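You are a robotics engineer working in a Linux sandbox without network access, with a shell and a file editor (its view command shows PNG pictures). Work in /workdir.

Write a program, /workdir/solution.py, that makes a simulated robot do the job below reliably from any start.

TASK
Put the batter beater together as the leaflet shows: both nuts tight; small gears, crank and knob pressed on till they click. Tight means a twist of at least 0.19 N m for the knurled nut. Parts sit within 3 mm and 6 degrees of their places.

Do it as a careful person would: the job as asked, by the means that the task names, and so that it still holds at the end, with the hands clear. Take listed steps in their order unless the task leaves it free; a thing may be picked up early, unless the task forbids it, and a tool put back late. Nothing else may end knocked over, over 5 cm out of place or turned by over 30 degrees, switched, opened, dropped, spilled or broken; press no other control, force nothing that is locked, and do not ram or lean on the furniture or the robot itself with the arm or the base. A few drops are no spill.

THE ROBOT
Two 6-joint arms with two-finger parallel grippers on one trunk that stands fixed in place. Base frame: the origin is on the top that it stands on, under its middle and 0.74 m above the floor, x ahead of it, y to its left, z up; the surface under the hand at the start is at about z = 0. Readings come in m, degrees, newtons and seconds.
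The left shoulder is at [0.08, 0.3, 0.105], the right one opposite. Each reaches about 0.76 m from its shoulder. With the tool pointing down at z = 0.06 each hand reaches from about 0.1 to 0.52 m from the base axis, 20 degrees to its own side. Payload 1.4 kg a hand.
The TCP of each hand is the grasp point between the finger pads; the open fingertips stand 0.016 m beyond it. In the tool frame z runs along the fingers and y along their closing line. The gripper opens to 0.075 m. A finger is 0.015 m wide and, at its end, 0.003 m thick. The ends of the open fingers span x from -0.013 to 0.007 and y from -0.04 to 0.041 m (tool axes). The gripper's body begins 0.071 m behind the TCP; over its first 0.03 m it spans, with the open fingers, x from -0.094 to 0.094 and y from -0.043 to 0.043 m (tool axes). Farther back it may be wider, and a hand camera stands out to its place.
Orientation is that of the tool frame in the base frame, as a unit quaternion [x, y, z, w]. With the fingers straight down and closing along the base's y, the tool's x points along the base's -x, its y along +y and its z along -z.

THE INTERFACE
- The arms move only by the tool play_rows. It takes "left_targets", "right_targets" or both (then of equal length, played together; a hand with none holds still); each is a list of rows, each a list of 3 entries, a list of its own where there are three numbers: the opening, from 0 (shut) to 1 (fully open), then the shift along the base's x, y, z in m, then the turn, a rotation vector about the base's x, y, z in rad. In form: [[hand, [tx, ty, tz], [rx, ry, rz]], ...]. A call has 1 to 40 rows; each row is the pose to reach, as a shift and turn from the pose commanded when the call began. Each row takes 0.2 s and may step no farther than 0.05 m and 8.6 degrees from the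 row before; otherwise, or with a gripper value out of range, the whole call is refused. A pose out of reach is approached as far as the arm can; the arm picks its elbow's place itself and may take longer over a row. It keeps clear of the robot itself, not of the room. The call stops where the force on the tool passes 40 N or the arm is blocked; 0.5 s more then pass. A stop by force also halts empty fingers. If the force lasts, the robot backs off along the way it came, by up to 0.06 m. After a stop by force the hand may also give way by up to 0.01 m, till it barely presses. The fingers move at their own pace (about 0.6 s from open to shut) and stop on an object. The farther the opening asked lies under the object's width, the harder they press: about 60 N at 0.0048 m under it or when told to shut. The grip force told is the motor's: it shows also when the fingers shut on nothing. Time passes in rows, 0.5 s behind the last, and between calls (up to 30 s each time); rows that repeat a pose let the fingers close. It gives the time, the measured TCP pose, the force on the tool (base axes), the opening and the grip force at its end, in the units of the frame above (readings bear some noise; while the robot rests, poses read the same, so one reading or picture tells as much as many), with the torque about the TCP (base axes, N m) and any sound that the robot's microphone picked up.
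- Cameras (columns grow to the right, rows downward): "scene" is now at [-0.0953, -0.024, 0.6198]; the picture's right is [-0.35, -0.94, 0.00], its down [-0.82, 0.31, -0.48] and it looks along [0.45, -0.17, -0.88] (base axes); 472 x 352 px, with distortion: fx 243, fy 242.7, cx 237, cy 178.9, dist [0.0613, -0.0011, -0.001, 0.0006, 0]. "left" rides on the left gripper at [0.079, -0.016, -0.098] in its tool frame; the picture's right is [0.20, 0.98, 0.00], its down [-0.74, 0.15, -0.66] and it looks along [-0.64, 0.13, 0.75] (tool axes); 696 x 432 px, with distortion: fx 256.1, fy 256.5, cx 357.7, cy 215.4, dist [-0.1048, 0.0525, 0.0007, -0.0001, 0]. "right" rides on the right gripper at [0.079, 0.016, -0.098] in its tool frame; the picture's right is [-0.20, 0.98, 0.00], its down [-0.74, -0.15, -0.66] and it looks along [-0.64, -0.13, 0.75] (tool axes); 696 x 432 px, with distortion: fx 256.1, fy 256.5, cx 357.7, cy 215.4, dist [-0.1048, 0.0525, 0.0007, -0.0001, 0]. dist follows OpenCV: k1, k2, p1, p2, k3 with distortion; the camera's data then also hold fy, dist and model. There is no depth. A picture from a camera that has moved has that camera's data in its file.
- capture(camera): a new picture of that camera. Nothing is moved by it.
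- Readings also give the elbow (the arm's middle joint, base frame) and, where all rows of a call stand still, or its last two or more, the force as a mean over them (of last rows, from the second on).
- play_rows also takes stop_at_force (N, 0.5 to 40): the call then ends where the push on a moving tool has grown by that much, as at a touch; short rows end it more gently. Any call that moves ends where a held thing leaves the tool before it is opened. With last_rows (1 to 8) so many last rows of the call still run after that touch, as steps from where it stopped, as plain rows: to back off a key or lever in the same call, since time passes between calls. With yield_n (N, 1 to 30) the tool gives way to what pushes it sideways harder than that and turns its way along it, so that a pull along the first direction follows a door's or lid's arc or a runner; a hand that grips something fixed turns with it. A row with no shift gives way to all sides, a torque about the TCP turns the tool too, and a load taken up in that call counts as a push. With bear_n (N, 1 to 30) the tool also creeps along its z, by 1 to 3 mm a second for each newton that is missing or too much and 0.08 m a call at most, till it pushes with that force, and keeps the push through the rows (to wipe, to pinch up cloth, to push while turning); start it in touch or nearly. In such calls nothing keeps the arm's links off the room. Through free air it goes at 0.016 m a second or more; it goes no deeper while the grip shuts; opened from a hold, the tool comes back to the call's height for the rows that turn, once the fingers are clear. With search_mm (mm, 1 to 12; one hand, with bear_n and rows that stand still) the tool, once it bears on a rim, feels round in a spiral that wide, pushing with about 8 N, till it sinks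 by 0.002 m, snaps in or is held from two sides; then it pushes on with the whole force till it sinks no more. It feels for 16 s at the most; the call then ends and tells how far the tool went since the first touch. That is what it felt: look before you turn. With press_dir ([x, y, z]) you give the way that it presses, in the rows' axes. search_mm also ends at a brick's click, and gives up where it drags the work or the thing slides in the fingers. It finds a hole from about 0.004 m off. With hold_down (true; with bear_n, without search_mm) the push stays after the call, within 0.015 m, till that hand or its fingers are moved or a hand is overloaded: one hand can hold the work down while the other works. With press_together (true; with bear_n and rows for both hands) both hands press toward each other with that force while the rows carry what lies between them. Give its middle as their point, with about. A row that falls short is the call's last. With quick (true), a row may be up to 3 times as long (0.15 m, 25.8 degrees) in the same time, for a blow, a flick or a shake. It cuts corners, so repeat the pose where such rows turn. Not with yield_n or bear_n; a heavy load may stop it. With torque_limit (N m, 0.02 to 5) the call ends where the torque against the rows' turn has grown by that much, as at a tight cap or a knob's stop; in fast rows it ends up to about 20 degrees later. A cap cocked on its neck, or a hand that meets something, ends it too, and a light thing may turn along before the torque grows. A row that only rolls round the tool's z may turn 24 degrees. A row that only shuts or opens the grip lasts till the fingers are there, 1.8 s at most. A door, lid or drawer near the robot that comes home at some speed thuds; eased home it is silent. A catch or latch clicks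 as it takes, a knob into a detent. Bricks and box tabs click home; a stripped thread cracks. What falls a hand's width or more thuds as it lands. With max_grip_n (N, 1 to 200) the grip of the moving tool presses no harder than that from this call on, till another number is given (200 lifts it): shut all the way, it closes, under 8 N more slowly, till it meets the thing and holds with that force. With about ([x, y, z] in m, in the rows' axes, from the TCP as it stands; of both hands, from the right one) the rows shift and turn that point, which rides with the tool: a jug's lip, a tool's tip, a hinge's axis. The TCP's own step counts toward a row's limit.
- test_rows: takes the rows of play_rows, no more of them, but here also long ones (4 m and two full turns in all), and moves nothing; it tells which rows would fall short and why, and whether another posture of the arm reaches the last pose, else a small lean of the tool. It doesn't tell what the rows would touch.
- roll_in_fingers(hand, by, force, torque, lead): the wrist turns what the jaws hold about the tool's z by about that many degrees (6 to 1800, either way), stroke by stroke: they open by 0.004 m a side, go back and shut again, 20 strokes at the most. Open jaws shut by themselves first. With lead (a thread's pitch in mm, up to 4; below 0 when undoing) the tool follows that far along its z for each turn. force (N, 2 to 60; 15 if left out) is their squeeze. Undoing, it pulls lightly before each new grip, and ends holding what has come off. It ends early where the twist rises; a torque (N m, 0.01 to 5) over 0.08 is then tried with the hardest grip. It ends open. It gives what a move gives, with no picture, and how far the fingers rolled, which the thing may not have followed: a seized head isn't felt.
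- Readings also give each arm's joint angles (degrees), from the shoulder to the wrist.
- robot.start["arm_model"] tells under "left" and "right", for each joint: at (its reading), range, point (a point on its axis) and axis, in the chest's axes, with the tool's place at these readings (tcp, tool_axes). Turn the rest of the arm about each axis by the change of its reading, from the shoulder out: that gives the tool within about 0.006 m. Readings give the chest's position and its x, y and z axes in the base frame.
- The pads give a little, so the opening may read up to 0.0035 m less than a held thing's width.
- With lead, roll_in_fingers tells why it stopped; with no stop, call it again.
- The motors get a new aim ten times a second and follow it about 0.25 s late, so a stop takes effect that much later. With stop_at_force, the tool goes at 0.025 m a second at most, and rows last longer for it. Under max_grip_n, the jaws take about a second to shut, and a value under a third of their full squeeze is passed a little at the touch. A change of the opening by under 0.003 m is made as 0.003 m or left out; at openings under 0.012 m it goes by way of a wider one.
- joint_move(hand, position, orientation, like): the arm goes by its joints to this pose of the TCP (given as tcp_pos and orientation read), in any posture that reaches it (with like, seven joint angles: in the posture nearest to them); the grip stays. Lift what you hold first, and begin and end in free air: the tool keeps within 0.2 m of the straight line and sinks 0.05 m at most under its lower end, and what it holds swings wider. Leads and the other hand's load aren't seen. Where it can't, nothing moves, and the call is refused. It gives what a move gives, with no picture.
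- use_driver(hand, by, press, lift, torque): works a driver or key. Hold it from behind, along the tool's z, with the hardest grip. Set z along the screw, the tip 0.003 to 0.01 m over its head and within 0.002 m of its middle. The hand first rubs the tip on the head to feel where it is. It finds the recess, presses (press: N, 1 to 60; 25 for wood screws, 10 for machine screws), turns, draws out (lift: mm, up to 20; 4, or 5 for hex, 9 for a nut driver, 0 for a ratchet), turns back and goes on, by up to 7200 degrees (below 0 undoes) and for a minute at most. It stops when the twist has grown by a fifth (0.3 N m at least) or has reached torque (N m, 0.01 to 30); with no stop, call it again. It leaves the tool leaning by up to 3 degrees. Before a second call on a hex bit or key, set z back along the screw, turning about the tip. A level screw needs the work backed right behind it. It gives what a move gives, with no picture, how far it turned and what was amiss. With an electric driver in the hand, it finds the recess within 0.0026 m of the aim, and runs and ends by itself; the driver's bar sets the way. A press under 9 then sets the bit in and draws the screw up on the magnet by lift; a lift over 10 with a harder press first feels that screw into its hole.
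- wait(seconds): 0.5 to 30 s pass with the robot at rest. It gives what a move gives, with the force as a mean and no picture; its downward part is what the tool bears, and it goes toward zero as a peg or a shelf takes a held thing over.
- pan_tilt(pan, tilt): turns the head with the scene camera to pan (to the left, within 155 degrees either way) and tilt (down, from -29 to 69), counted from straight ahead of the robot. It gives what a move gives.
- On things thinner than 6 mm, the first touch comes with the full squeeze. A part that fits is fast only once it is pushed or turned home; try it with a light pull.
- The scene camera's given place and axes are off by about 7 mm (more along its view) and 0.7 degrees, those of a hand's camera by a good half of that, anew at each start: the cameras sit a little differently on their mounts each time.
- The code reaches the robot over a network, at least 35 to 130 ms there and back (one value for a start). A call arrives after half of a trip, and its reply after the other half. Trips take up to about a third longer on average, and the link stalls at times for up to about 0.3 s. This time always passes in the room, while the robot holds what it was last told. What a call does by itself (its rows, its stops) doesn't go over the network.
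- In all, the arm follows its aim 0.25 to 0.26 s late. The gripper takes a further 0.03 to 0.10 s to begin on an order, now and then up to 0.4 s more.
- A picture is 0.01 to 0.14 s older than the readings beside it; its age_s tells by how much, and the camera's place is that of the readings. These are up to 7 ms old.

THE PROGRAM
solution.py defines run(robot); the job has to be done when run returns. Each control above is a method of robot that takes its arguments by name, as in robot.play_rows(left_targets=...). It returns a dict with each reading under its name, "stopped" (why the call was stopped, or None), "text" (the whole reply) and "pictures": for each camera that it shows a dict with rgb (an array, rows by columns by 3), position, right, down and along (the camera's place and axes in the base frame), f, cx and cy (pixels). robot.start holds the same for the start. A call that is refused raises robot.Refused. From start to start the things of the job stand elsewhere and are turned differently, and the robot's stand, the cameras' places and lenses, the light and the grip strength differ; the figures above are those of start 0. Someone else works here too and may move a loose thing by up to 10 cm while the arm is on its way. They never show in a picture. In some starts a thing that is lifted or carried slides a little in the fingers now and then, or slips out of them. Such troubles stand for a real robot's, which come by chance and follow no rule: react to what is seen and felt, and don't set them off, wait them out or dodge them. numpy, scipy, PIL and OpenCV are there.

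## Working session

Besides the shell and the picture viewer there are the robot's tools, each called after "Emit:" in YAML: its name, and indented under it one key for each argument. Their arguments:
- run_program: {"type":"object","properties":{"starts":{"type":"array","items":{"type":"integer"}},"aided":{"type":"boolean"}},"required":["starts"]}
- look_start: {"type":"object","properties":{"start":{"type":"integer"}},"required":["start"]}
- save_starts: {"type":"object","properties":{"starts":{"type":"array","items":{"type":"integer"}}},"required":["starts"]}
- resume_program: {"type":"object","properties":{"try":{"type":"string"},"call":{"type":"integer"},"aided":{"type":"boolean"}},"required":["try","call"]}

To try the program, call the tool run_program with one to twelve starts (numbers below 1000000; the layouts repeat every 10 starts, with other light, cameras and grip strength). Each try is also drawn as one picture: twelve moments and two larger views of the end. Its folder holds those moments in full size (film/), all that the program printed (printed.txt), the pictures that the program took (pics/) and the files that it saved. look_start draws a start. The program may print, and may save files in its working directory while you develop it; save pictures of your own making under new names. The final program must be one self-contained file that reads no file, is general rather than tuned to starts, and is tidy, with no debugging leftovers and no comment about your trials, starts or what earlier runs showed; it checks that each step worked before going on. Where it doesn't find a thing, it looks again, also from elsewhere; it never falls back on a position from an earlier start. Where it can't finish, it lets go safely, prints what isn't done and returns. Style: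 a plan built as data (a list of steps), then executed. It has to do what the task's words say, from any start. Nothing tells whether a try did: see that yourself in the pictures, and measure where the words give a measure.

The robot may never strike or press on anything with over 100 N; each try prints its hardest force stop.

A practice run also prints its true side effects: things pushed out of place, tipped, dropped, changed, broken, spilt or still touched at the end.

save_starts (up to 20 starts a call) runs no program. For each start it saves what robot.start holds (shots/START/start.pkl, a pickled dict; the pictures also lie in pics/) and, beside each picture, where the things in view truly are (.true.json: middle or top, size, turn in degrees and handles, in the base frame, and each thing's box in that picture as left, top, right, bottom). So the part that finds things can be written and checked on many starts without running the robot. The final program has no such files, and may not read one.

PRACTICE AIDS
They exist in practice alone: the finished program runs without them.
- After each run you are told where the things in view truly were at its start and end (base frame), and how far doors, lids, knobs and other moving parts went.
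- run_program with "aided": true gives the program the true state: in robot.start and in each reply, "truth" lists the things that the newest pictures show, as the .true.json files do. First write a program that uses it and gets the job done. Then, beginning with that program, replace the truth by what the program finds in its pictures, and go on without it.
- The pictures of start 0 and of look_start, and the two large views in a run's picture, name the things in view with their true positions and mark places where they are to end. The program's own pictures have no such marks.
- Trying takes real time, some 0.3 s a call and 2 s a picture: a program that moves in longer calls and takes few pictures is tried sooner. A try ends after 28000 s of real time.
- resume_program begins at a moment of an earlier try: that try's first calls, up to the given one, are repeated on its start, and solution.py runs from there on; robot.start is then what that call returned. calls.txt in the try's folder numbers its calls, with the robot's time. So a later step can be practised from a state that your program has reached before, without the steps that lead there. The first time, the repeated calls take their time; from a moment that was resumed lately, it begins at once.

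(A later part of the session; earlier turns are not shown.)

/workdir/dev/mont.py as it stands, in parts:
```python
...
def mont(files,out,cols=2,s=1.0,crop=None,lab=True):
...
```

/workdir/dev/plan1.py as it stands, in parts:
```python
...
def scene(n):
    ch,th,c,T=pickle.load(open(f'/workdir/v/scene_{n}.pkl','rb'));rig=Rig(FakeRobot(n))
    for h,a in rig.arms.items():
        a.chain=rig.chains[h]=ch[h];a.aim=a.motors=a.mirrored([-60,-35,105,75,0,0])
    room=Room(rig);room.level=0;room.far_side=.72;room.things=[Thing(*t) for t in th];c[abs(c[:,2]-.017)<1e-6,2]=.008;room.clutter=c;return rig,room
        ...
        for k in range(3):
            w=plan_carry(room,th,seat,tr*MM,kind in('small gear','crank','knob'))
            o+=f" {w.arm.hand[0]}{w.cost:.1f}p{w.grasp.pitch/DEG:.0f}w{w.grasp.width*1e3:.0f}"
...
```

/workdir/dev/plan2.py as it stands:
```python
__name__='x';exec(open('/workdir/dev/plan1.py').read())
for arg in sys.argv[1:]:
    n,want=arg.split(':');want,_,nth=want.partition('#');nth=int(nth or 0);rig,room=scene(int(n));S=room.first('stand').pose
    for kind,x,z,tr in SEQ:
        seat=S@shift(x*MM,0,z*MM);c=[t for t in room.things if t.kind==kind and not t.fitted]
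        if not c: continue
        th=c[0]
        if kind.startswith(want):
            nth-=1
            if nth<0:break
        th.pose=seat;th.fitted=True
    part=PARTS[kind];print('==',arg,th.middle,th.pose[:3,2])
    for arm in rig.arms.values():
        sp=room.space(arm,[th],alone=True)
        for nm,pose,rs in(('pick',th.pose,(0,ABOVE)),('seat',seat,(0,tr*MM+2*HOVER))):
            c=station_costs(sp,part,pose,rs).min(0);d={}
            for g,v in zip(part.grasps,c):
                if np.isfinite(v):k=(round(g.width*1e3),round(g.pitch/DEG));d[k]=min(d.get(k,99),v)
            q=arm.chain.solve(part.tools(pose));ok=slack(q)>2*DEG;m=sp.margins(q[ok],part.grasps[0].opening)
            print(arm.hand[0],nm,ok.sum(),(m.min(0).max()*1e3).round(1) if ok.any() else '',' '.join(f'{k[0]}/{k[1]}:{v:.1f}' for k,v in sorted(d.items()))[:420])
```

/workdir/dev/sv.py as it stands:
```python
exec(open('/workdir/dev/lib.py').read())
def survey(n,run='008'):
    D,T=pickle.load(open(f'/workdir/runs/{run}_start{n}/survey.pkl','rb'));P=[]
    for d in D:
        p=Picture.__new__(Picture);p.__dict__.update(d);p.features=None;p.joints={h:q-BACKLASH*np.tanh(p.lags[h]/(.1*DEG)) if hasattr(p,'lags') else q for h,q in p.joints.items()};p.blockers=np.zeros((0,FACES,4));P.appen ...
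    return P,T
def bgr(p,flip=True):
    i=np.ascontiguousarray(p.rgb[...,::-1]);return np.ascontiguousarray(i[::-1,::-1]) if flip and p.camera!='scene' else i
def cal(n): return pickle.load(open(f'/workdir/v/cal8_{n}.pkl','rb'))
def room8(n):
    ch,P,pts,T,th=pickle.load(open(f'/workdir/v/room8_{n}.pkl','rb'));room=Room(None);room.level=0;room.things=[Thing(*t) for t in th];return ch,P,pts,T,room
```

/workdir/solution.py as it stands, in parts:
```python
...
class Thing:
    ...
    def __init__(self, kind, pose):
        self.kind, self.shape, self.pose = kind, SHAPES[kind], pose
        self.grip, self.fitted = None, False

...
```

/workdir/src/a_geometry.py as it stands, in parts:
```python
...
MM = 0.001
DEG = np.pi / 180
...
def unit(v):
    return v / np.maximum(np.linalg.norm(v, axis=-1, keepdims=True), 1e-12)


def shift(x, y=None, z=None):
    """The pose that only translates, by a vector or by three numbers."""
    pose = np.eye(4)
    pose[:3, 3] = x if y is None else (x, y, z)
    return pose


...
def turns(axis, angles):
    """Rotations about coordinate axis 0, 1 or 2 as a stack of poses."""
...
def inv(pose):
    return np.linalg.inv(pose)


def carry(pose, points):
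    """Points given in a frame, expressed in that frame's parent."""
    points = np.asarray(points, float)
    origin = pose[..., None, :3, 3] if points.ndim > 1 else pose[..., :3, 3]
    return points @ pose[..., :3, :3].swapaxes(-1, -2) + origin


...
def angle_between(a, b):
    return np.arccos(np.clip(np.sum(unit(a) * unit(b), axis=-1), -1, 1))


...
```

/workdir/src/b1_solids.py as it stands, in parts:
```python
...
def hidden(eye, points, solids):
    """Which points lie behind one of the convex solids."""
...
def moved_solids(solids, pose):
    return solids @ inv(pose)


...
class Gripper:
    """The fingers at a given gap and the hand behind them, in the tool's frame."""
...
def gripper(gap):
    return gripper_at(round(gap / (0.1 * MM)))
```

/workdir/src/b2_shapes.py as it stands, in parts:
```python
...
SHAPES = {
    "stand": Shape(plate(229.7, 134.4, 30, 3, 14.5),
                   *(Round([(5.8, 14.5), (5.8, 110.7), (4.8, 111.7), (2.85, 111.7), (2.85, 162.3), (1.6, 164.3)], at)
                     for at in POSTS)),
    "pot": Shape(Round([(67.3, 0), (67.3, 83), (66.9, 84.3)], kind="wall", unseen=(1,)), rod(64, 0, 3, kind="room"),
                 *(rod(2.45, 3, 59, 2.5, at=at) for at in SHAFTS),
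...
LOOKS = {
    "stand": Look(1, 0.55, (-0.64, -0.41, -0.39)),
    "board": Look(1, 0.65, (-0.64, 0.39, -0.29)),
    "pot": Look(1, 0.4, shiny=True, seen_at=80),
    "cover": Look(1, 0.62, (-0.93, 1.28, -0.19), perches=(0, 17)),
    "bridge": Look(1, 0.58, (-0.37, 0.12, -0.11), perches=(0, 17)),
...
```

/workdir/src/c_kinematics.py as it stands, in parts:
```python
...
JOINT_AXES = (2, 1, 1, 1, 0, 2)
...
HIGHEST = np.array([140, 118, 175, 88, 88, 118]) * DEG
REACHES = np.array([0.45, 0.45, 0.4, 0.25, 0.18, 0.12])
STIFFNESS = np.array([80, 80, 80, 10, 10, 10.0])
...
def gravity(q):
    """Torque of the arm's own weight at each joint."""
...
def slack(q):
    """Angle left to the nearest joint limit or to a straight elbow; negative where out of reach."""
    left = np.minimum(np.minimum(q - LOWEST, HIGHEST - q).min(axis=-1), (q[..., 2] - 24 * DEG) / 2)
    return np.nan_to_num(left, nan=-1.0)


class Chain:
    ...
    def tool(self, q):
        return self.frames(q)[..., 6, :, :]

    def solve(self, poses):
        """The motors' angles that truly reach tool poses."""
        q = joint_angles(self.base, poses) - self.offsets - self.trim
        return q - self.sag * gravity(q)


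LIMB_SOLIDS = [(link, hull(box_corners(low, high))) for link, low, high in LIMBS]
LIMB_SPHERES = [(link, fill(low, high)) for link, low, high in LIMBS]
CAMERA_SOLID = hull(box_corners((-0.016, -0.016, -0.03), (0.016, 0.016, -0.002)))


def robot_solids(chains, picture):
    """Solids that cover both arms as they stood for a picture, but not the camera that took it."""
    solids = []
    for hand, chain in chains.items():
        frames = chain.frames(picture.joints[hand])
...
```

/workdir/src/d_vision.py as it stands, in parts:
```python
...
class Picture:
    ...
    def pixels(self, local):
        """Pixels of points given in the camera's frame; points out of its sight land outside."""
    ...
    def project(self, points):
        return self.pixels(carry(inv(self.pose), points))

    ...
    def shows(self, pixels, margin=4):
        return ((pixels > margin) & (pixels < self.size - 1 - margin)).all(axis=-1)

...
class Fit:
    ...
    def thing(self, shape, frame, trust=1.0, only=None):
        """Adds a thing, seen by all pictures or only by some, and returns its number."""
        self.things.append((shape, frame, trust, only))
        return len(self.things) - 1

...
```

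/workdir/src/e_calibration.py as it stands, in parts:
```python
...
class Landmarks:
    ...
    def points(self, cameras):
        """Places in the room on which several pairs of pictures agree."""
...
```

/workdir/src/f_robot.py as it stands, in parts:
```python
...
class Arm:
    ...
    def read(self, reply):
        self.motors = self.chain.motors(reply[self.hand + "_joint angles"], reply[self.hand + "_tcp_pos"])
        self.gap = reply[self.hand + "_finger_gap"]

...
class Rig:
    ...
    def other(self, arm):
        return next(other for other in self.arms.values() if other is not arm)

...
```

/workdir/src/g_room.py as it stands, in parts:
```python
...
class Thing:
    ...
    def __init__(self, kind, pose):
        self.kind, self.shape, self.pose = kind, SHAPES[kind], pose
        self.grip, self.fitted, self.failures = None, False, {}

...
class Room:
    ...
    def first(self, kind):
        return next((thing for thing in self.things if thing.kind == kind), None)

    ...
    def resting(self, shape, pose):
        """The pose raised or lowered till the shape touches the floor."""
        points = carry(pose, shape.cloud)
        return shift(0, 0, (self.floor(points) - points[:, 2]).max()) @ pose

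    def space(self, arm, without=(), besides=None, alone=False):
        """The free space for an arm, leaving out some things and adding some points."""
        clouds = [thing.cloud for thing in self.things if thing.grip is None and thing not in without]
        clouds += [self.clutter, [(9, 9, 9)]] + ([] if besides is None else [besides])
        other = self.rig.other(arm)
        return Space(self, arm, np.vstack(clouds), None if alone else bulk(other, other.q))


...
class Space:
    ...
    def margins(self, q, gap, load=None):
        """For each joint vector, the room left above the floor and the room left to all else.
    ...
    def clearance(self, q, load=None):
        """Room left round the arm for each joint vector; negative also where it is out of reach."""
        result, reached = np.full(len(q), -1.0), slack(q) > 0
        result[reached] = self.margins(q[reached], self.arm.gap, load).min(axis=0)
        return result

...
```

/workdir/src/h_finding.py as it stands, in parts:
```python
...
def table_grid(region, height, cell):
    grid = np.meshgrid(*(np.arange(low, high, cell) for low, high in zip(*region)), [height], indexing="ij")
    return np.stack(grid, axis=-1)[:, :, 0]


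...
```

```bash
cd /workdir && cat > src/i_planning.py <<'E'


# ---------------------------------------------------------------- choosing grasps

ABOVE = 0.045
HOVER = 5 * MM
AWKWARD = 5.0


class Pinch:
    """A place where the fingers may take a part, in mm and degrees.

    bearing and roll turn the closing line from the part's y; span is the widest that the fingers pass as they leave;
    depths tell how far their tips go beyond the place; cost is how much worse than the part's best pinch it is.
    """

    def __init__(self, point, width, depths, bearing=0, roll=0, span=0, cost=0.0):
        self.frame = shift(np.array(point) * MM) @ turns(2, bearing * DEG) @ turns(0, roll * DEG)
        self.width, self.span = width * MM, max(span, width) * MM
        self.depths, self.cost = np.array(depths) * MM, cost


class Grasp:
    """One way of holding a part: the tool's pose in the part's frame, and the middle of the touch in the tool's."""

    def __init__(self, pinch, flip, pitch, depth):
        self.width, self.span, self.pitch = pinch.width, pinch.span, pitch
        self.touch = np.array([np.interp(depth, [0, 0.008, 0.012], [0.0005, -0.0029, -0.0046]), Gripper.MIDDLE[1], 0.016 - depth])
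        self.pose = pinch.frame @ turns(2, flip) @ turns(1, np.pi - pitch) @ shift(-self.touch)
        self.cost = pinch.cost + 0.1 * (pinch.depths.max() - depth) / MM + 0.4 * pitch ** 2


class Part:
    """How a kind of part is handled: its weight, the turns that leave it looking the same, and its pinches."""

    def __init__(self, kind, weight, copies, *pinches, reversible=False):
        self.shape, self.weight, self.pinches = SHAPES[kind], weight, pinches
        self.turns = turns(2, np.arange(copies) * 2 * np.pi / copies)
        if reversible:
            self.turns = np.vstack([self.turns, self.turns @ shift(self.shape.height * Z) @ turns(1, np.pi)])

    @functools.cached_property
    def grasps(self):
        """The grasps in which nothing but the fingers' faces meets the part."""
        skin, grasps = cKDTree(self.shape.cloud), []
        for pinch in self.pinches:
            spheres = gripper(pinch.width + 5 * MM).spheres
            margin = spheres[:, 3] + np.interp(-spheres[:, 2], [-0.012, 0.06], [0, 5 * MM])
            for flip in (0,) if self.shape.is_round else (0, np.pi):
                for pitch, depth in itertools.product(np.arange(-140, 141, 10) * DEG, pinch.depths):
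                    grasp = Grasp(pinch, flip, pitch, depth)
                    if (skin.query(carry(grasp.pose, spheres[:, :3]))[0] > margin).all():
                        grasps.append(grasp)
        return grasps

    def tools(self, pose):
        """The tool's poses for each look-alike turn of the part and each grasp."""
        return pose @ self.turns[:, None] @ np.array([grasp.pose for grasp in self.grasps])


def rim_pinch(bearing):
    return Pinch((-66.3 * np.sin(bearing * DEG), 66.3 * np.cos(bearing * DEG), 72), 2, (11,), bearing, span=8, cost=abs(bearing) / 60)


ROUND = 24
PARTS = {kind: Part(kind, *details, reversible=kind in ("sleeve", "nut")) for kind, details in {
    "pot": (2.0, 2, *map(rim_pinch, (-35, -20, 0, 20, 35))),
    "beater": (0.3, ROUND, Pinch((0, 0, 83), 11.7, (4, 8)), Pinch((0, 0, 104), 5.8, (3, 7), cost=0.6)),
    "bridge": (1.0, 2, *(Pinch((x, 0, 4), 44, (2, 4, 7), cost=x / 30) for x in (0, 20, 45))),
    "small gear": (0.1, ROUND, Pinch((0, 0, 14), 14.8, (2, 3.5, 5))),
    "drive gear": (0.5, ROUND, Pinch((0, 0, 25), 17.8, (4, 7, 11))),
    "sleeve": (0.05, ROUND, Pinch((0, 0, 12), 15.2, (4, 7))),
    "cover": (1.0, 2, *(Pinch((x, 0, 3.7), 50, (2, 4, 7), cost=x / 30) for x in (0, 20, 45))),
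    "nut": (0.3, ROUND, Pinch((0, 0, 6.8), 24.3, (3, 5))),
    "crank": (0.5, 1, Pinch((0, 0, 7), 21.4, (4, 7)), Pinch((22, 0, 6), 14, (4, 7), cost=0.3),
              Pinch((58, 0, 22), 5.8, (4, 7), 90, cost=1.0), *(Pinch((28, 0, 5.5), 11.1, (4,), roll=roll) for roll in (90, -90))),
    "knob": (0.1, ROUND, Pinch((0, 0, 29), 25.4, (4, 8), cost=0.4), Pinch((0, 0, 12), 17.6, (4, 7), span=25.4)),
}.items()}


def station_costs(space, part, pose, rise, leaving):
    """How awkward it is to have a part at a pose and so far above it, for each look-alike turn and each grasp."""
    tools, chain = part.tools(pose), space.arm.chain
    costs = np.full(tools.shape[:2], np.inf)
    usable = (np.abs(tools[..., 2, 1]) < 0.33) & (slack(chain.solve(tools)) > 1.5 * DEG)
    if not usable.any():
        return costs
    low, high = chain.solve(tools[usable]), chain.reach(shift(rise * Z) @ tools[usable])
    leaning = angle_between(chain.tool(high)[:, :3, 2], tools[usable][:, :3, 2])
    found = (1.2 * np.exp(-np.minimum(slack(low), slack(high)) / (6 * DEG)) + leaning / (3 * DEG)
             + 0.3 * (low[:, 4] / (60 * DEG)) ** 2 + 0.15 * (low[:, 5] / (90 * DEG)) ** 2)
    found[slack(high) <= 0] = np.inf
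    gaps = np.array([grasp.span if leaving else grasp.width for grasp in part.grasps])[np.nonzero(usable)[1]] + 6 * MM
    for q, gap in itertools.product((low, high), np.unique(gaps)):
        some = np.isfinite(found) & (gaps == gap)
        under, beside = space.margins(q[some], gap)
        found[some] += np.where(np.minimum(under, beside) > -1.2 * MM, 2.5 * np.exp(-beside / (4 * MM)) + np.exp(-under / (1.5 * MM)), np.inf)
    costs[usable] = found
    return costs


def pressing_costs(arm, part, pose):
    """How badly each look-alike turn and grasp suits a firm push along the part's axis: by its lever on the wrist."""
    frames = arm.chain.frames(arm.chain.solve(part.tools(pose)))
    levers = [np.cross(frames[..., joint, :3, JOINT_AXES[joint]], pose[:3, 3] - frames[..., joint, :3, 3])[..., 2] for joint in (3, 4, 5)]
    return np.nan_to_num(np.linalg.norm(levers, axis=0) / 0.08, nan=np.inf)


class Carry:
    """A way to take a part from where it lies to a pose: the arm, the grasp and the look-alike turns at both ends."""

    def __init__(self, arm, part, start_costs, end, end_costs):
        totals = start_costs.min(axis=0) + end_costs.min(axis=0) + [grasp.cost for grasp in part.grasps]
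        best = totals.argmin()
        self.arm, self.grasp, self.cost, self.end, self.last = arm, part.grasps[best], totals[best], end, True
        self.start_turn, self.end_turn = (part.turns[costs[:, best].argmin()] for costs in (start_costs, end_costs))


def stopovers(room, thing):
    """Poses in which a thing could rest on the bare table, with room round it and within easy reach of both arms."""
    grid = table_grid(((0.12, -0.3), (0.46, 0.4)), 0, 0.015).reshape(-1, 3)
    others = np.vstack([other.cloud for other in room.things if other is not thing] + [room.clutter])
    others, shape = cKDTree(others[:, :2]), thing.shape
    merit = np.minimum(others.query(grid[:, :2])[0], 0.075)
    merit -= 0.12 * np.linalg.norm(grid - room.first("stand").middle * [1, 0.5, 0], axis=1)
    for _ in range(3):
        spot = grid[merit.argmax()]
        merit[np.linalg.norm(grid - spot, axis=1) < 0.09] = -np.inf
        for rest in LOOKS[thing.kind].rests:
            count = 1 if shape.is_round and rest[2, 2] > 0.99 else 0 if rest[2, 2] < -0.99 else 7
            for swing in turns(2, np.arange(count) * 2 * np.pi / 7):
                pose = room.resting(shape, shift(spot) @ swing @ rest @ shift(-shape.middle))
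                if others.query(carry(pose, shape.sparse)[:, :2])[0].min() > 0.012:
                    yield pose


def plan_carry(room, thing, seat, travel, pressed):
    """The best way to take a thing to its seat, or else to a stopover from where that is easier."""
    part, arms = PARTS[thing.kind], list(room.rig.arms.values())
    spaces = {arm: room.space(arm, [thing], alone=True) for arm in arms}
    picks = {arm: station_costs(spaces[arm], part, thing.pose, ABOVE, False) for arm in arms}
    seats = {arm: station_costs(spaces[arm], part, seat, travel + HOVER, True) for arm in arms}
    for arm in arms if pressed else ():
        seats[arm] += 0.5 * pressing_costs(arm, part, seat)
    best = min((Carry(arm, part, picks[arm], seat, seats[arm]) for arm in arms), key=lambda way: way.cost)
    for pose in stopovers(room, thing) if best.cost > AWKWARD else ():
        stops = {arm: station_costs(spaces[arm], part, pose, ABOVE, False) for arm in arms}
        way = min((Carry(arm, part, picks[arm], pose, stops[arm]) for arm in arms), key=lambda way: way.cost)
        way.cost = 1 + 0.6 * way.cost + min(Carry(arm, part, stops[arm], seat, seats[arm]).cost for arm in arms)
        if way.cost < best.cost:
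            best, way.last = way, False
    return best
E
python3 - <<'E'
def sub(f,a,b):
    s=open(f).read(); assert s.count(a)==1,(f,a,s.count(a)); open(f,'w').write(s.replace(a,b))
sub('src/c_kinematics.py','''        return q - self.sag * gravity(q)
''','''        return q - self.sag * gravity(q)

    def reach(self, poses):
        """Like solve, but the tool leans outward about its tip where the wrist cannot bend far enough."""
        for _ in range(4):
            q = self.solve(poses)
            excess = np.clip(np.nan_to_num(q[..., 3] - HIGHEST[3] + 1.5 * DEG), 0, 1)
            swing, tips = turns(2, np.nan_to_num(q[..., 0])), poses[..., :3, 3]
            poses = swing @ turns(1, -0.8 * excess) @ swing.swapaxes(-1, -2) @ poses
            poses[..., :3, 3] = tips
        return q
''')
sub('src/g_room.py',"self.grip, self.fitted, self.failures = None, False, {}","self.grip, self.fitted = None, False")
sub('dev/plan2.py',"for nm,pose,rs in(('pick',th.pose,(0,ABOVE)),('seat',seat,(0,tr*MM+2*HOVER))):","for nm,pose,rs in(('pick',th.pose,ABOVE),('seat',seat,tr*MM+HOVER)):")
sub('dev/plan2.py',"station_costs(sp,part,pose,rs)","station_costs(sp,part,pose,rs,nm=='seat')")
sub('dev/plan2.py',"part.grasps[0].opening","part.grasps[0].width+.006")
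E
(python3 dev/plan1.py 0 1 2 3 4 > v/o1 & python3 dev/plan1.py 5 6 7 8 9 | tail -5 > v/o2; wait; cat v/o1 v/o2)
```

```text
{'pot': (46, 0, 40), 'beater': (101, -110, 140), 'bridge': (296, -140, 140), 'small gear': (26, -50, 80), 'drive gear': (56, -70, 110), 'sleeve': (58, -140, 140), 'cover': (300, -140, 140), 'nut': (58, -140, 140), 'crank': (302, -140, 140), 'knob': (90, -140, 140)}
0 29s pot l0.4p30w2 | bea r0.2p20w12 | bea r0.2p30w12 | bri l1.0p40w44 | sma r0.7p10w15 | sma r0.7p10w15 | dri r0.5p20w18 | sle r1.1p20w15 | sle r1.5p20w15 | cov l1.1p40w50 | nut r2.0p10w24 | nut r1.0p20w24 | cra r4.5p0w11> r3.2p50w6 | kno r4.4p90w18
1 17s pot r0.5p40w2 | bea r0.2p30w12 | bea r0.2p20w12 | bri l1.1p30w44 | sma r0.8p10w15 | sma r0.6p10w15 | dri r0.5p20w18 | sle l1.3p30w15 | sle r1.1p20w15 | cov l1.1p30w50 | nut r0.9p20w24 | nut r0.7p20w24 | cra r5.0p70w6 | kno r3.4p-50w25
2 22s pot l0.2p30w2 | bea r0.2p30w12 | bea r0.2p20w12 | bri l0.8p30w44 | sma r1.1p10w15 | sma r1.0p20w15 | dri r0.4p20w18 | sle r1.2p20w15 | sle r1.4p20w15 | cov l0.9p30w50 | nut r0.9p20w24 | nut l1.8p40w24 | cra r4.3p70w6 | kno r3.3p70w25
3 30s pot r0.9p40w2 | bea r0.2p20w12 | bea r0.1p20w12 | bri r1.3p50w44 | sma r1.0p10w15 | sma r0.8p10w15 | dri r0.5p30w18 | sle l1.3p30w15 | sle r1.0p20w15 | cov l1.5p-30w50 | nut r2.0p20w24 | nut r0.8p20w24 | cra r4.2p10w11> l2.7p50w6 | kno r2.1p50w25
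4 24s pot l0.3p20w2 | bea l0.2p30w12 | bea r0.3p40w12 | bri l1.6p10w44 | sma r1.3p20w15 | dri r0.6p30w18 | sle r1.7p30w15 | sle l1.1p20w15 | cov l0.9p20w50 | nut l0.9p20w24 | nut l0.7p20w24 | cra r4.6p0w11> r3.0p50w6 | kno r2.9p60w25
5 26s pot r0.6p40w2 | bea linfp-100w12 | bea r0.2p20w12 | bri r2.1p10w44 | sma r0.9p10w15 | sma r0.8p10w15 | dri r0.6p20w18 | sle r1.5p20w15 | sle r1.1p20w15 | cov l2.0p-30w50 | nut r2.0p20w24 | nut r2.0p20w24 | cra r4.3p20w11> l2.9p50w6 | kno r3.3p-40w25
6 30s pot r0.2p40w2 | bea r0.2p30w12 | bea r4.0p140w12> l0.9p60w12 | bri l0.9p30w44 | sma r1.0p10w15 | sma r0.6p10w15 | dri r0.4p20w18 | sle r3.1p80w15 | sle r1.1p20w15 | cov l0.8p30w50 | nut r0.8p20w24 | nut r2.0p10w24 | cra l4.4p60w6 | kno r3.0p-40w25
7 24s pot l0.8p20w2 | bea r0.3p40w12 | bea r0.3p30w12 | bri l1.4p30w44 | sma l0.7p10w15 | sma r1.2p20w15 | dri l0.5p20w18 | sle l1.2p30w15 | sle r1.6p20w15 | cov l1.8p-20w50 | nut l0.8p20w24 | nut l0.9p20w24 | cra l4.1p50w6 | kno r2.5p50w25
8 26s pot l0.9p30w2 | bea l0.2p30w12 | bea l0.2p30w12 | bri l3.2p20w44 | sma r2.5p50w15 | sma l1.5p30w15 | dri l0.5p20w18 | sle l1.7p40w15 | sle l1.2p20w15 | cov l3.1p-30w50 | nut l2.0p20w24 | nut r1.5p40w24 | cra l4.3p10w11> l3.0p50w6 | kno l4.5p-70w18> l1.9p40w25
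9 25s pot l0.4p20w2 | bea l0.2p20w12 | bea l0.2p30w12 | bri l1.2p20w44 | sma l0.7p10w15 | sma r1.6p30w15 | dri l0.5p20w18 | sle l1.2p20w15 | sle r1.7p30w15 | cov l1.1p-20w50 | nut l0.9p20w24 | nut r2.2p30w24 | cra r4.1p90w6 | kno r5.0p-70w25
```

```bash
cd /workdir && sed -i 's/2, 1\]) < 0.33)/2, 1]) < 0.55)/; s/Pinch((0, 0, 83), 11.7, (4, 8)), /Pinch((0, 0, 83), 11.7, (4, 8)), Pinch((0, 0, 69), 11.7, (4,), cost=0.5),\n               /' src/i_planning.py && python3 dev/plan2.py 5:bea | grep "r pick"; python3 dev/plan1.py 5 | tail -1
```

```text
r pick 135 -3.2 
5 34s pot r0.6p40w2 | bea linfp-100w12 | bea r0.2p20w12 | bri r2.1p10w44 | sma r0.9p10w15 | sma r0.8p10w15 | dri r0.6p20w18 | sle r1.5p20w15 | sle r1.1p20w15 | cov l2.0p-30w50 | nut r2.0p20w24 | nut r2.0p20w24 | cra r4.3p20w11> l2.9p50w6 | kno r3.3p-40w25
```

```bash
cd /workdir && cat > /tmp/t.py <<'E'
__name__='x';exec(open('/workdir/dev/plan1.py').read())
rig,room=scene(5);th=[t for t in room.things if t.kind=='beater'][0];arm=rig.arms['right'];part=PARTS['beater'];sp=room.space(arm,[th],alone=True)
T=part.tools(th.pose);q=arm.chain.solve(T);ok=(slack(q)>0)&(abs(T[...,2,1])<.6);m=sp.margins(q[ok],.0177)
c=room.clutter;c=c[(c[:,0]>.56)&(c[:,1]<0)&(c[:,1]>-.5)];print(c[:,1].min(), c[c[:,0]<.64,1].min())
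for k in np.argsort(-m[1])[:14]:
    v,g=np.array(np.nonzero(ok))[:,k];G=part.grasps[g]
    print(v,round(G.pitch/DEG),carry(G.pose,G.touch)*1e3,T[v,g,2,1].round(2),m[:,k]*1e3,(q[v,g]/DEG).round(),(slack(q[v,g])/DEG).round())
P,Tr=survey(5);ims=[]
for p in P:
    px=p.project(th.middle)
    if p.camera=='right' and p.shows(px,30): ims.append(bgr(p))
mont(ims[:4],'v/a.png',2,1)
E
python3 /tmp/t.py
```

```text
-0.3179999999999996 -0.3179999999999996
18 140 [  0.   0. 104.] -0.03 [-6.215 -1.27 ] [ -7.  62.  41.  45. -20. -29.] 9.0
18 140 [  0.   0. 104.] -0.03 [-2.004 -3.216] [ -7.  62.  41.  46. -20. -29.] 8.0
18 140 [ 0.  0. 83.] -0.03 [-2.648 -8.752] [ -8.  56.  52.  41. -20. -30.] 14.0
18 140 [ 0.  0. 83.] -0.03 [  1.564 -11.102] [ -8.  55.  52.  41. -20. -30.] 14.0
17 140 [  0.   0. 104.] -0.28 [ -8.425 -11.468] [ -4.  53.  61.  28. -10. -37.] 19.0
17 140 [  0.   0. 104.] -0.28 [ -4.375 -12.997] [ -4.  52.  62.  29. -10. -37.] 19.0
17 140 [ 0.  0. 83.] -0.28 [ -4.815 -15.164] [ -5.  48.  69.  25. -11. -38.] 23.0
16 140 [  0.   0. 104.] -0.52 [ -9.858 -15.462] [ -1.  47.  76.  12.  -1. -45.] 26.0
17 130 [ 0.  0. 83.] -0.28 [ -4.312 -15.743] [ -3.  56.  50.  44.  -3. -37.] 13.0
16 130 [  0.   0. 104.] -0.52 [ -5.625 -16.141] [  2.  53.  61.  29.   8. -43.] 18.0
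16 130 [ 0.  0. 83.] -0.52 [ -5.657 -16.292] [  1.  49.  69.  25.   7. -44.] 23.0
16 120 [ 0.  0. 83.] -0.52 [ -1.237 -16.428] [  3.  58.  49.  43.  16. -40.] 13.0
17 140 [ 0.  0. 83.] -0.28 [ -0.765 -16.823] [ -5.  47.  69.  26. -11. -38.] 23.0
16 140 [  0.   0. 104.] -0.52 [ -6.215 -17.441] [ -1.  47.  76.  13.  -0. -45.] 26.0
```

View /workdir/v/a.png

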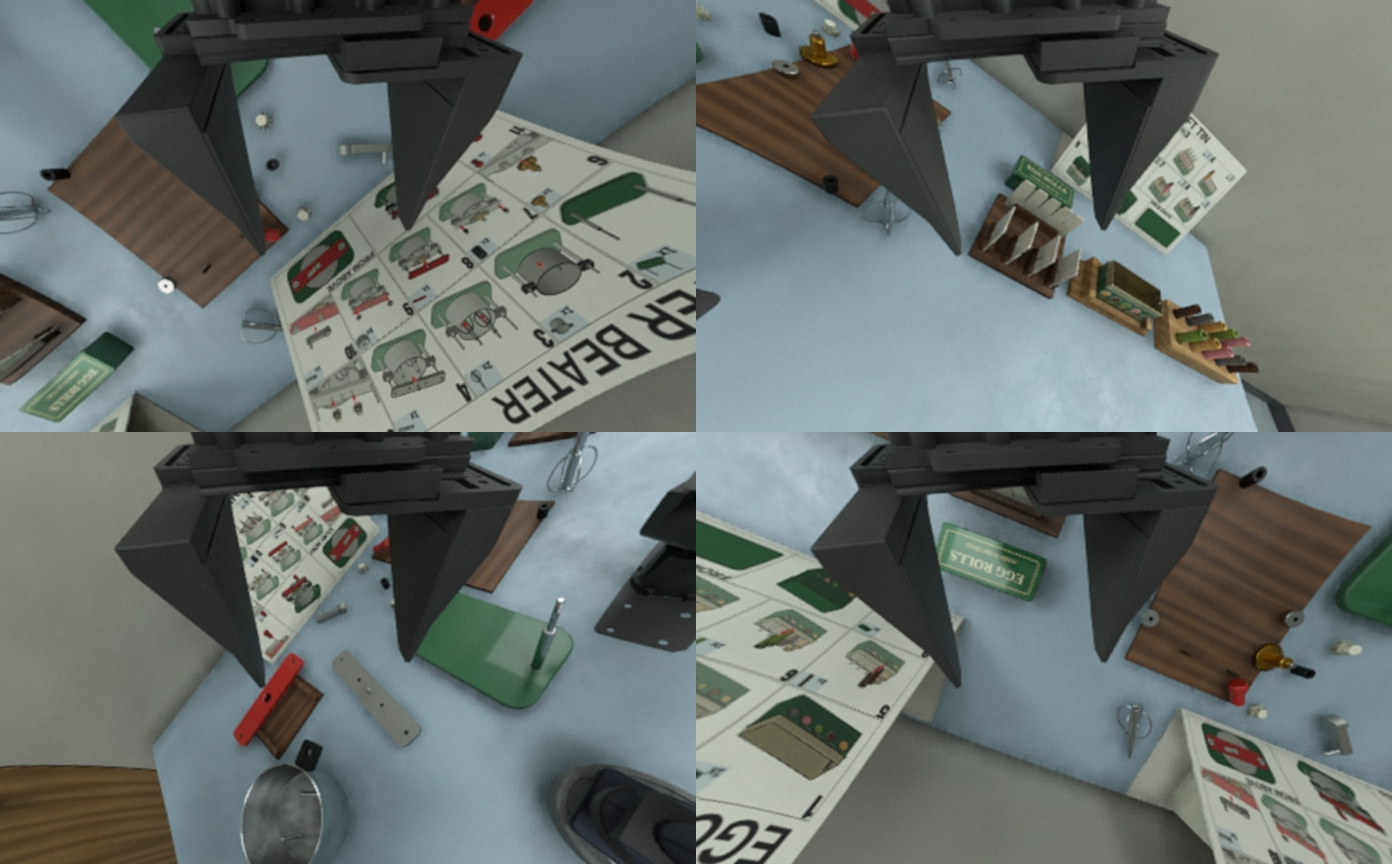

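```bash
cd /workdir
python3 - <<'E'
def sub(f,a,b):
    s=open(f).read(); assert s.count(a)==1,(f,a,s.count(a)); open(f,'w').write(s.replace(a,b))
f='src/i_planning.py'
sub(f,'''Pinch((0, 0, 69), 11.7, (4,), cost=0.5),
               Pinch((0, 0, 104), 5.8, (3, 7), cost=0.6)),''','''Pinch((0, 0, 104), 5.8, (3, 7), cost=0.6),
               Pinch((0, 0, 30), 42, (12,), cost=4.0)),''')
sub(f,'reversible=kind in ("sleeve", "nut")','reversible=kind == "sleeve"')
s=open(f).read()
a=s.index('def pressing_costs');b=s.index('class Carry')
s=s[:a]+'''def pressing_costs(arm, part, pose):
    """How badly each look-alike turn and grasp suits a firm push along the part's axis: by the strain on the wrist."""
    q = arm.chain.solve(part.tools(pose))
    frames = arm.chain.frames(q)
    levers = [np.cross(frames[..., joint, :3, axis], pose[:3, 3] - frames[..., joint, :3, 3])[..., 2] for joint, axis in enumerate(JOINT_AXES)]
    strain = -FIRMEST * np.stack(levers, axis=-1) / STIFFNESS
    return np.nan_to_num(np.linalg.norm(strain[..., 3:], axis=-1) / (25 * DEG)) + 3 * (slack(q + strain) < 0)


def strokes(costs):
    """For each turn and grasp of a round part: the cost and the angle of the best clockwise stroke that starts there."""
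    worst = np.maximum.accumulate([np.roll(costs, steps, axis=0) for steps in range(15)])
    totals = worst + 20 / (np.arange(15) + 1)[:, None, None]
    return totals.min(axis=0) - 2, totals.argmin(axis=0) * 2 * np.pi / ROUND


'''+s[b:]
s=s.replace("AWKWARD = 5.0","FIRMEST = 36.0\nAWKWARD = 5.0")
s=s.replace('''def plan_carry(room, thing, seat, travel, pressed):''','''def plan_carry(room, thing, seat, travel, fastening):''')
s=s.replace('''    for arm in arms if pressed else ():
        seats[arm] += 0.5 * pressing_costs(arm, part, seat)
''','''    if fastening == "press":
        seats = {arm: seats[arm] + 0.3 * pressing_costs(arm, part, seat) for arm in arms}
    if fastening == "screw":
        seats = {arm: strokes(seats[arm])[0] for arm in arms}
''')
s+='''

def viewpoint(space, points, solids, eyes, distances):
    """The joint vector from which an arm's camera sees most of some points, across the sight of other eyes."""
    arm, rng, middle, count = space.arm, space.room.rng, points.mean(axis=0), 8000
    distance, height = rng.uniform(*distances, count), rng.uniform(12, 70, count) * DEG
    cameras = turns(2, rng.uniform(-np.pi, np.pi, count)) @ turns(1, np.pi / 2 + height)
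    sights = cameras[:, :3, 2].copy()
    cameras = (cameras @ turns(2, rng.uniform(-np.pi, np.pi, count)) @ turns(0, rng.uniform(-30, 5, count) * DEG)
               @ turns(1, rng.uniform(-38, 38, count) * DEG))
    cameras[:, :3, 3] = middle - distance[:, None] * sights
    q = arm.chain.solve(cameras @ inv(arm.chain.mount))
    q, cameras, sights, distance = (values[slack(q) > 6 * DEG] for values in (q, cameras, sights, distance))
    merit = -0.25 * np.abs(q - arm.q) @ REACHES - distance / distances[0] + 0.8 * sights[:, 2]
    for eye in eyes:
        merit -= 1.5 * (unit(sights[:, :2]) @ unit((middle - eye)[:2])) ** 2
    merit += 3 * arm.lens.shows(arm.lens.pixels(carry(inv(cameras), points)), 25).mean(axis=1)
    order = np.argsort(-merit)[:700]
    order = order[space.clearance(q[order]) > 14 * MM][:120]
    for k in order:
        fingers = moved_solids(gripper(arm.gap).solids, cameras[k] @ inv(arm.chain.mount))
        merit[k] -= 4 * hidden(cameras[k, :3, 3], points, np.concatenate([solids, fingers])).mean()
    return q[order[np.argsort(-merit[order])]]
'''
s=s.replace('def viewpoint(space','def viewpoints(space').replace('''"""The joint vector from which an arm's camera sees most of some points, across the sight of other eyes."""''','''"""Joint vectors, best first, from which an arm's camera sees some points, across the sight of other eyes."""''')
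open(f,'w').write(s)
sub('dev/plan1.py',"kind in('small gear','crank','knob')","'press' if kind in('small gear','crank','knob') else 'screw' if kind=='nut' else None")
sub('src/g_room.py',"self.grip, self.fitted = None, False","self.grip = self.base = self.seat = None")
E
sed -i 's/not t.fitted/t.base is None/; s/th.fitted=True/th.base=1/' dev/plan1.py dev/plan2.py
(python3 dev/plan1.py 0 1 > v/o1 & python3 dev/plan1.py 5 8 | tail -2 > v/o2; wait; cat v/o1 v/o2)
```

```text
{'pot': (46, 0, 40), 'beater': (125, -140, 140), 'bridge': (296, -140, 140), 'small gear': (26, -50, 80), 'drive gear': (56, -70, 110), 'sleeve': (58, -140, 140), 'cover': (300, -140, 140), 'nut': (58, -140, 140), 'crank': (302, -140, 140), 'knob': (90, -140, 140)}
0 32s pot l0.4p30w2 | bea r0.2p20w12 | bea r0.2p30w12 | bri l1.0p40w44 | sma r0.6p10w15 | sma r0.7p10w15 | dri r0.5p20w18 | sle r1.1p20w15 | sle r1.5p20w15 | cov l1.1p40w50 | nut r2.8p10w24 | nut r1.7p20w24 | cra r3.8p0w11> r2.7p60w6 | kno r4.0p90w25
1 20s pot r0.5p40w2 | bea r0.2p30w12 | bea r0.2p20w12 | bri l1.1p30w44 | sma r0.8p10w15 | sma r0.6p10w15 | dri r0.5p20w18 | sle l1.3p30w15 | sle r1.1p20w15 | cov l1.1p30w50 | nut r2.0p30w24 | nut r1.5p20w24 | cra r4.5p70w6 | kno r2.8p-50w25
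5 34s pot r0.6p40w2 | bea r5.9p140w42> l0.8p60w12 | bea r0.2p20w12 | bri r2.1p10w44 | sma r0.9p10w15 | sma r0.8p20w15 | dri r0.6p20w18 | sle r1.5p20w15 | sle r1.1p20w15 | cov l2.0p-30w50 | nut r2.8p20w24 | nut r3.2p20w24 | cra r3.8p20w11> l2.3p50w6 | kno r2.7p-50w25
8 24s pot l0.9p30w2 | bea l0.2p30w12 | bea l0.2p30w12 | bri l3.2p20w44 | sma r1.9p50w15 | sma l1.2p30w15 | dri l0.5p20w18 | sle l1.7p40w15 | sle l1.2p20w15 | cov l3.1p-30w50 | nut l3.0p20w24 | nut r2.9p40w24 | cra l3.6p10w11> l2.3p50w6 | kno r4.8p80w18
```

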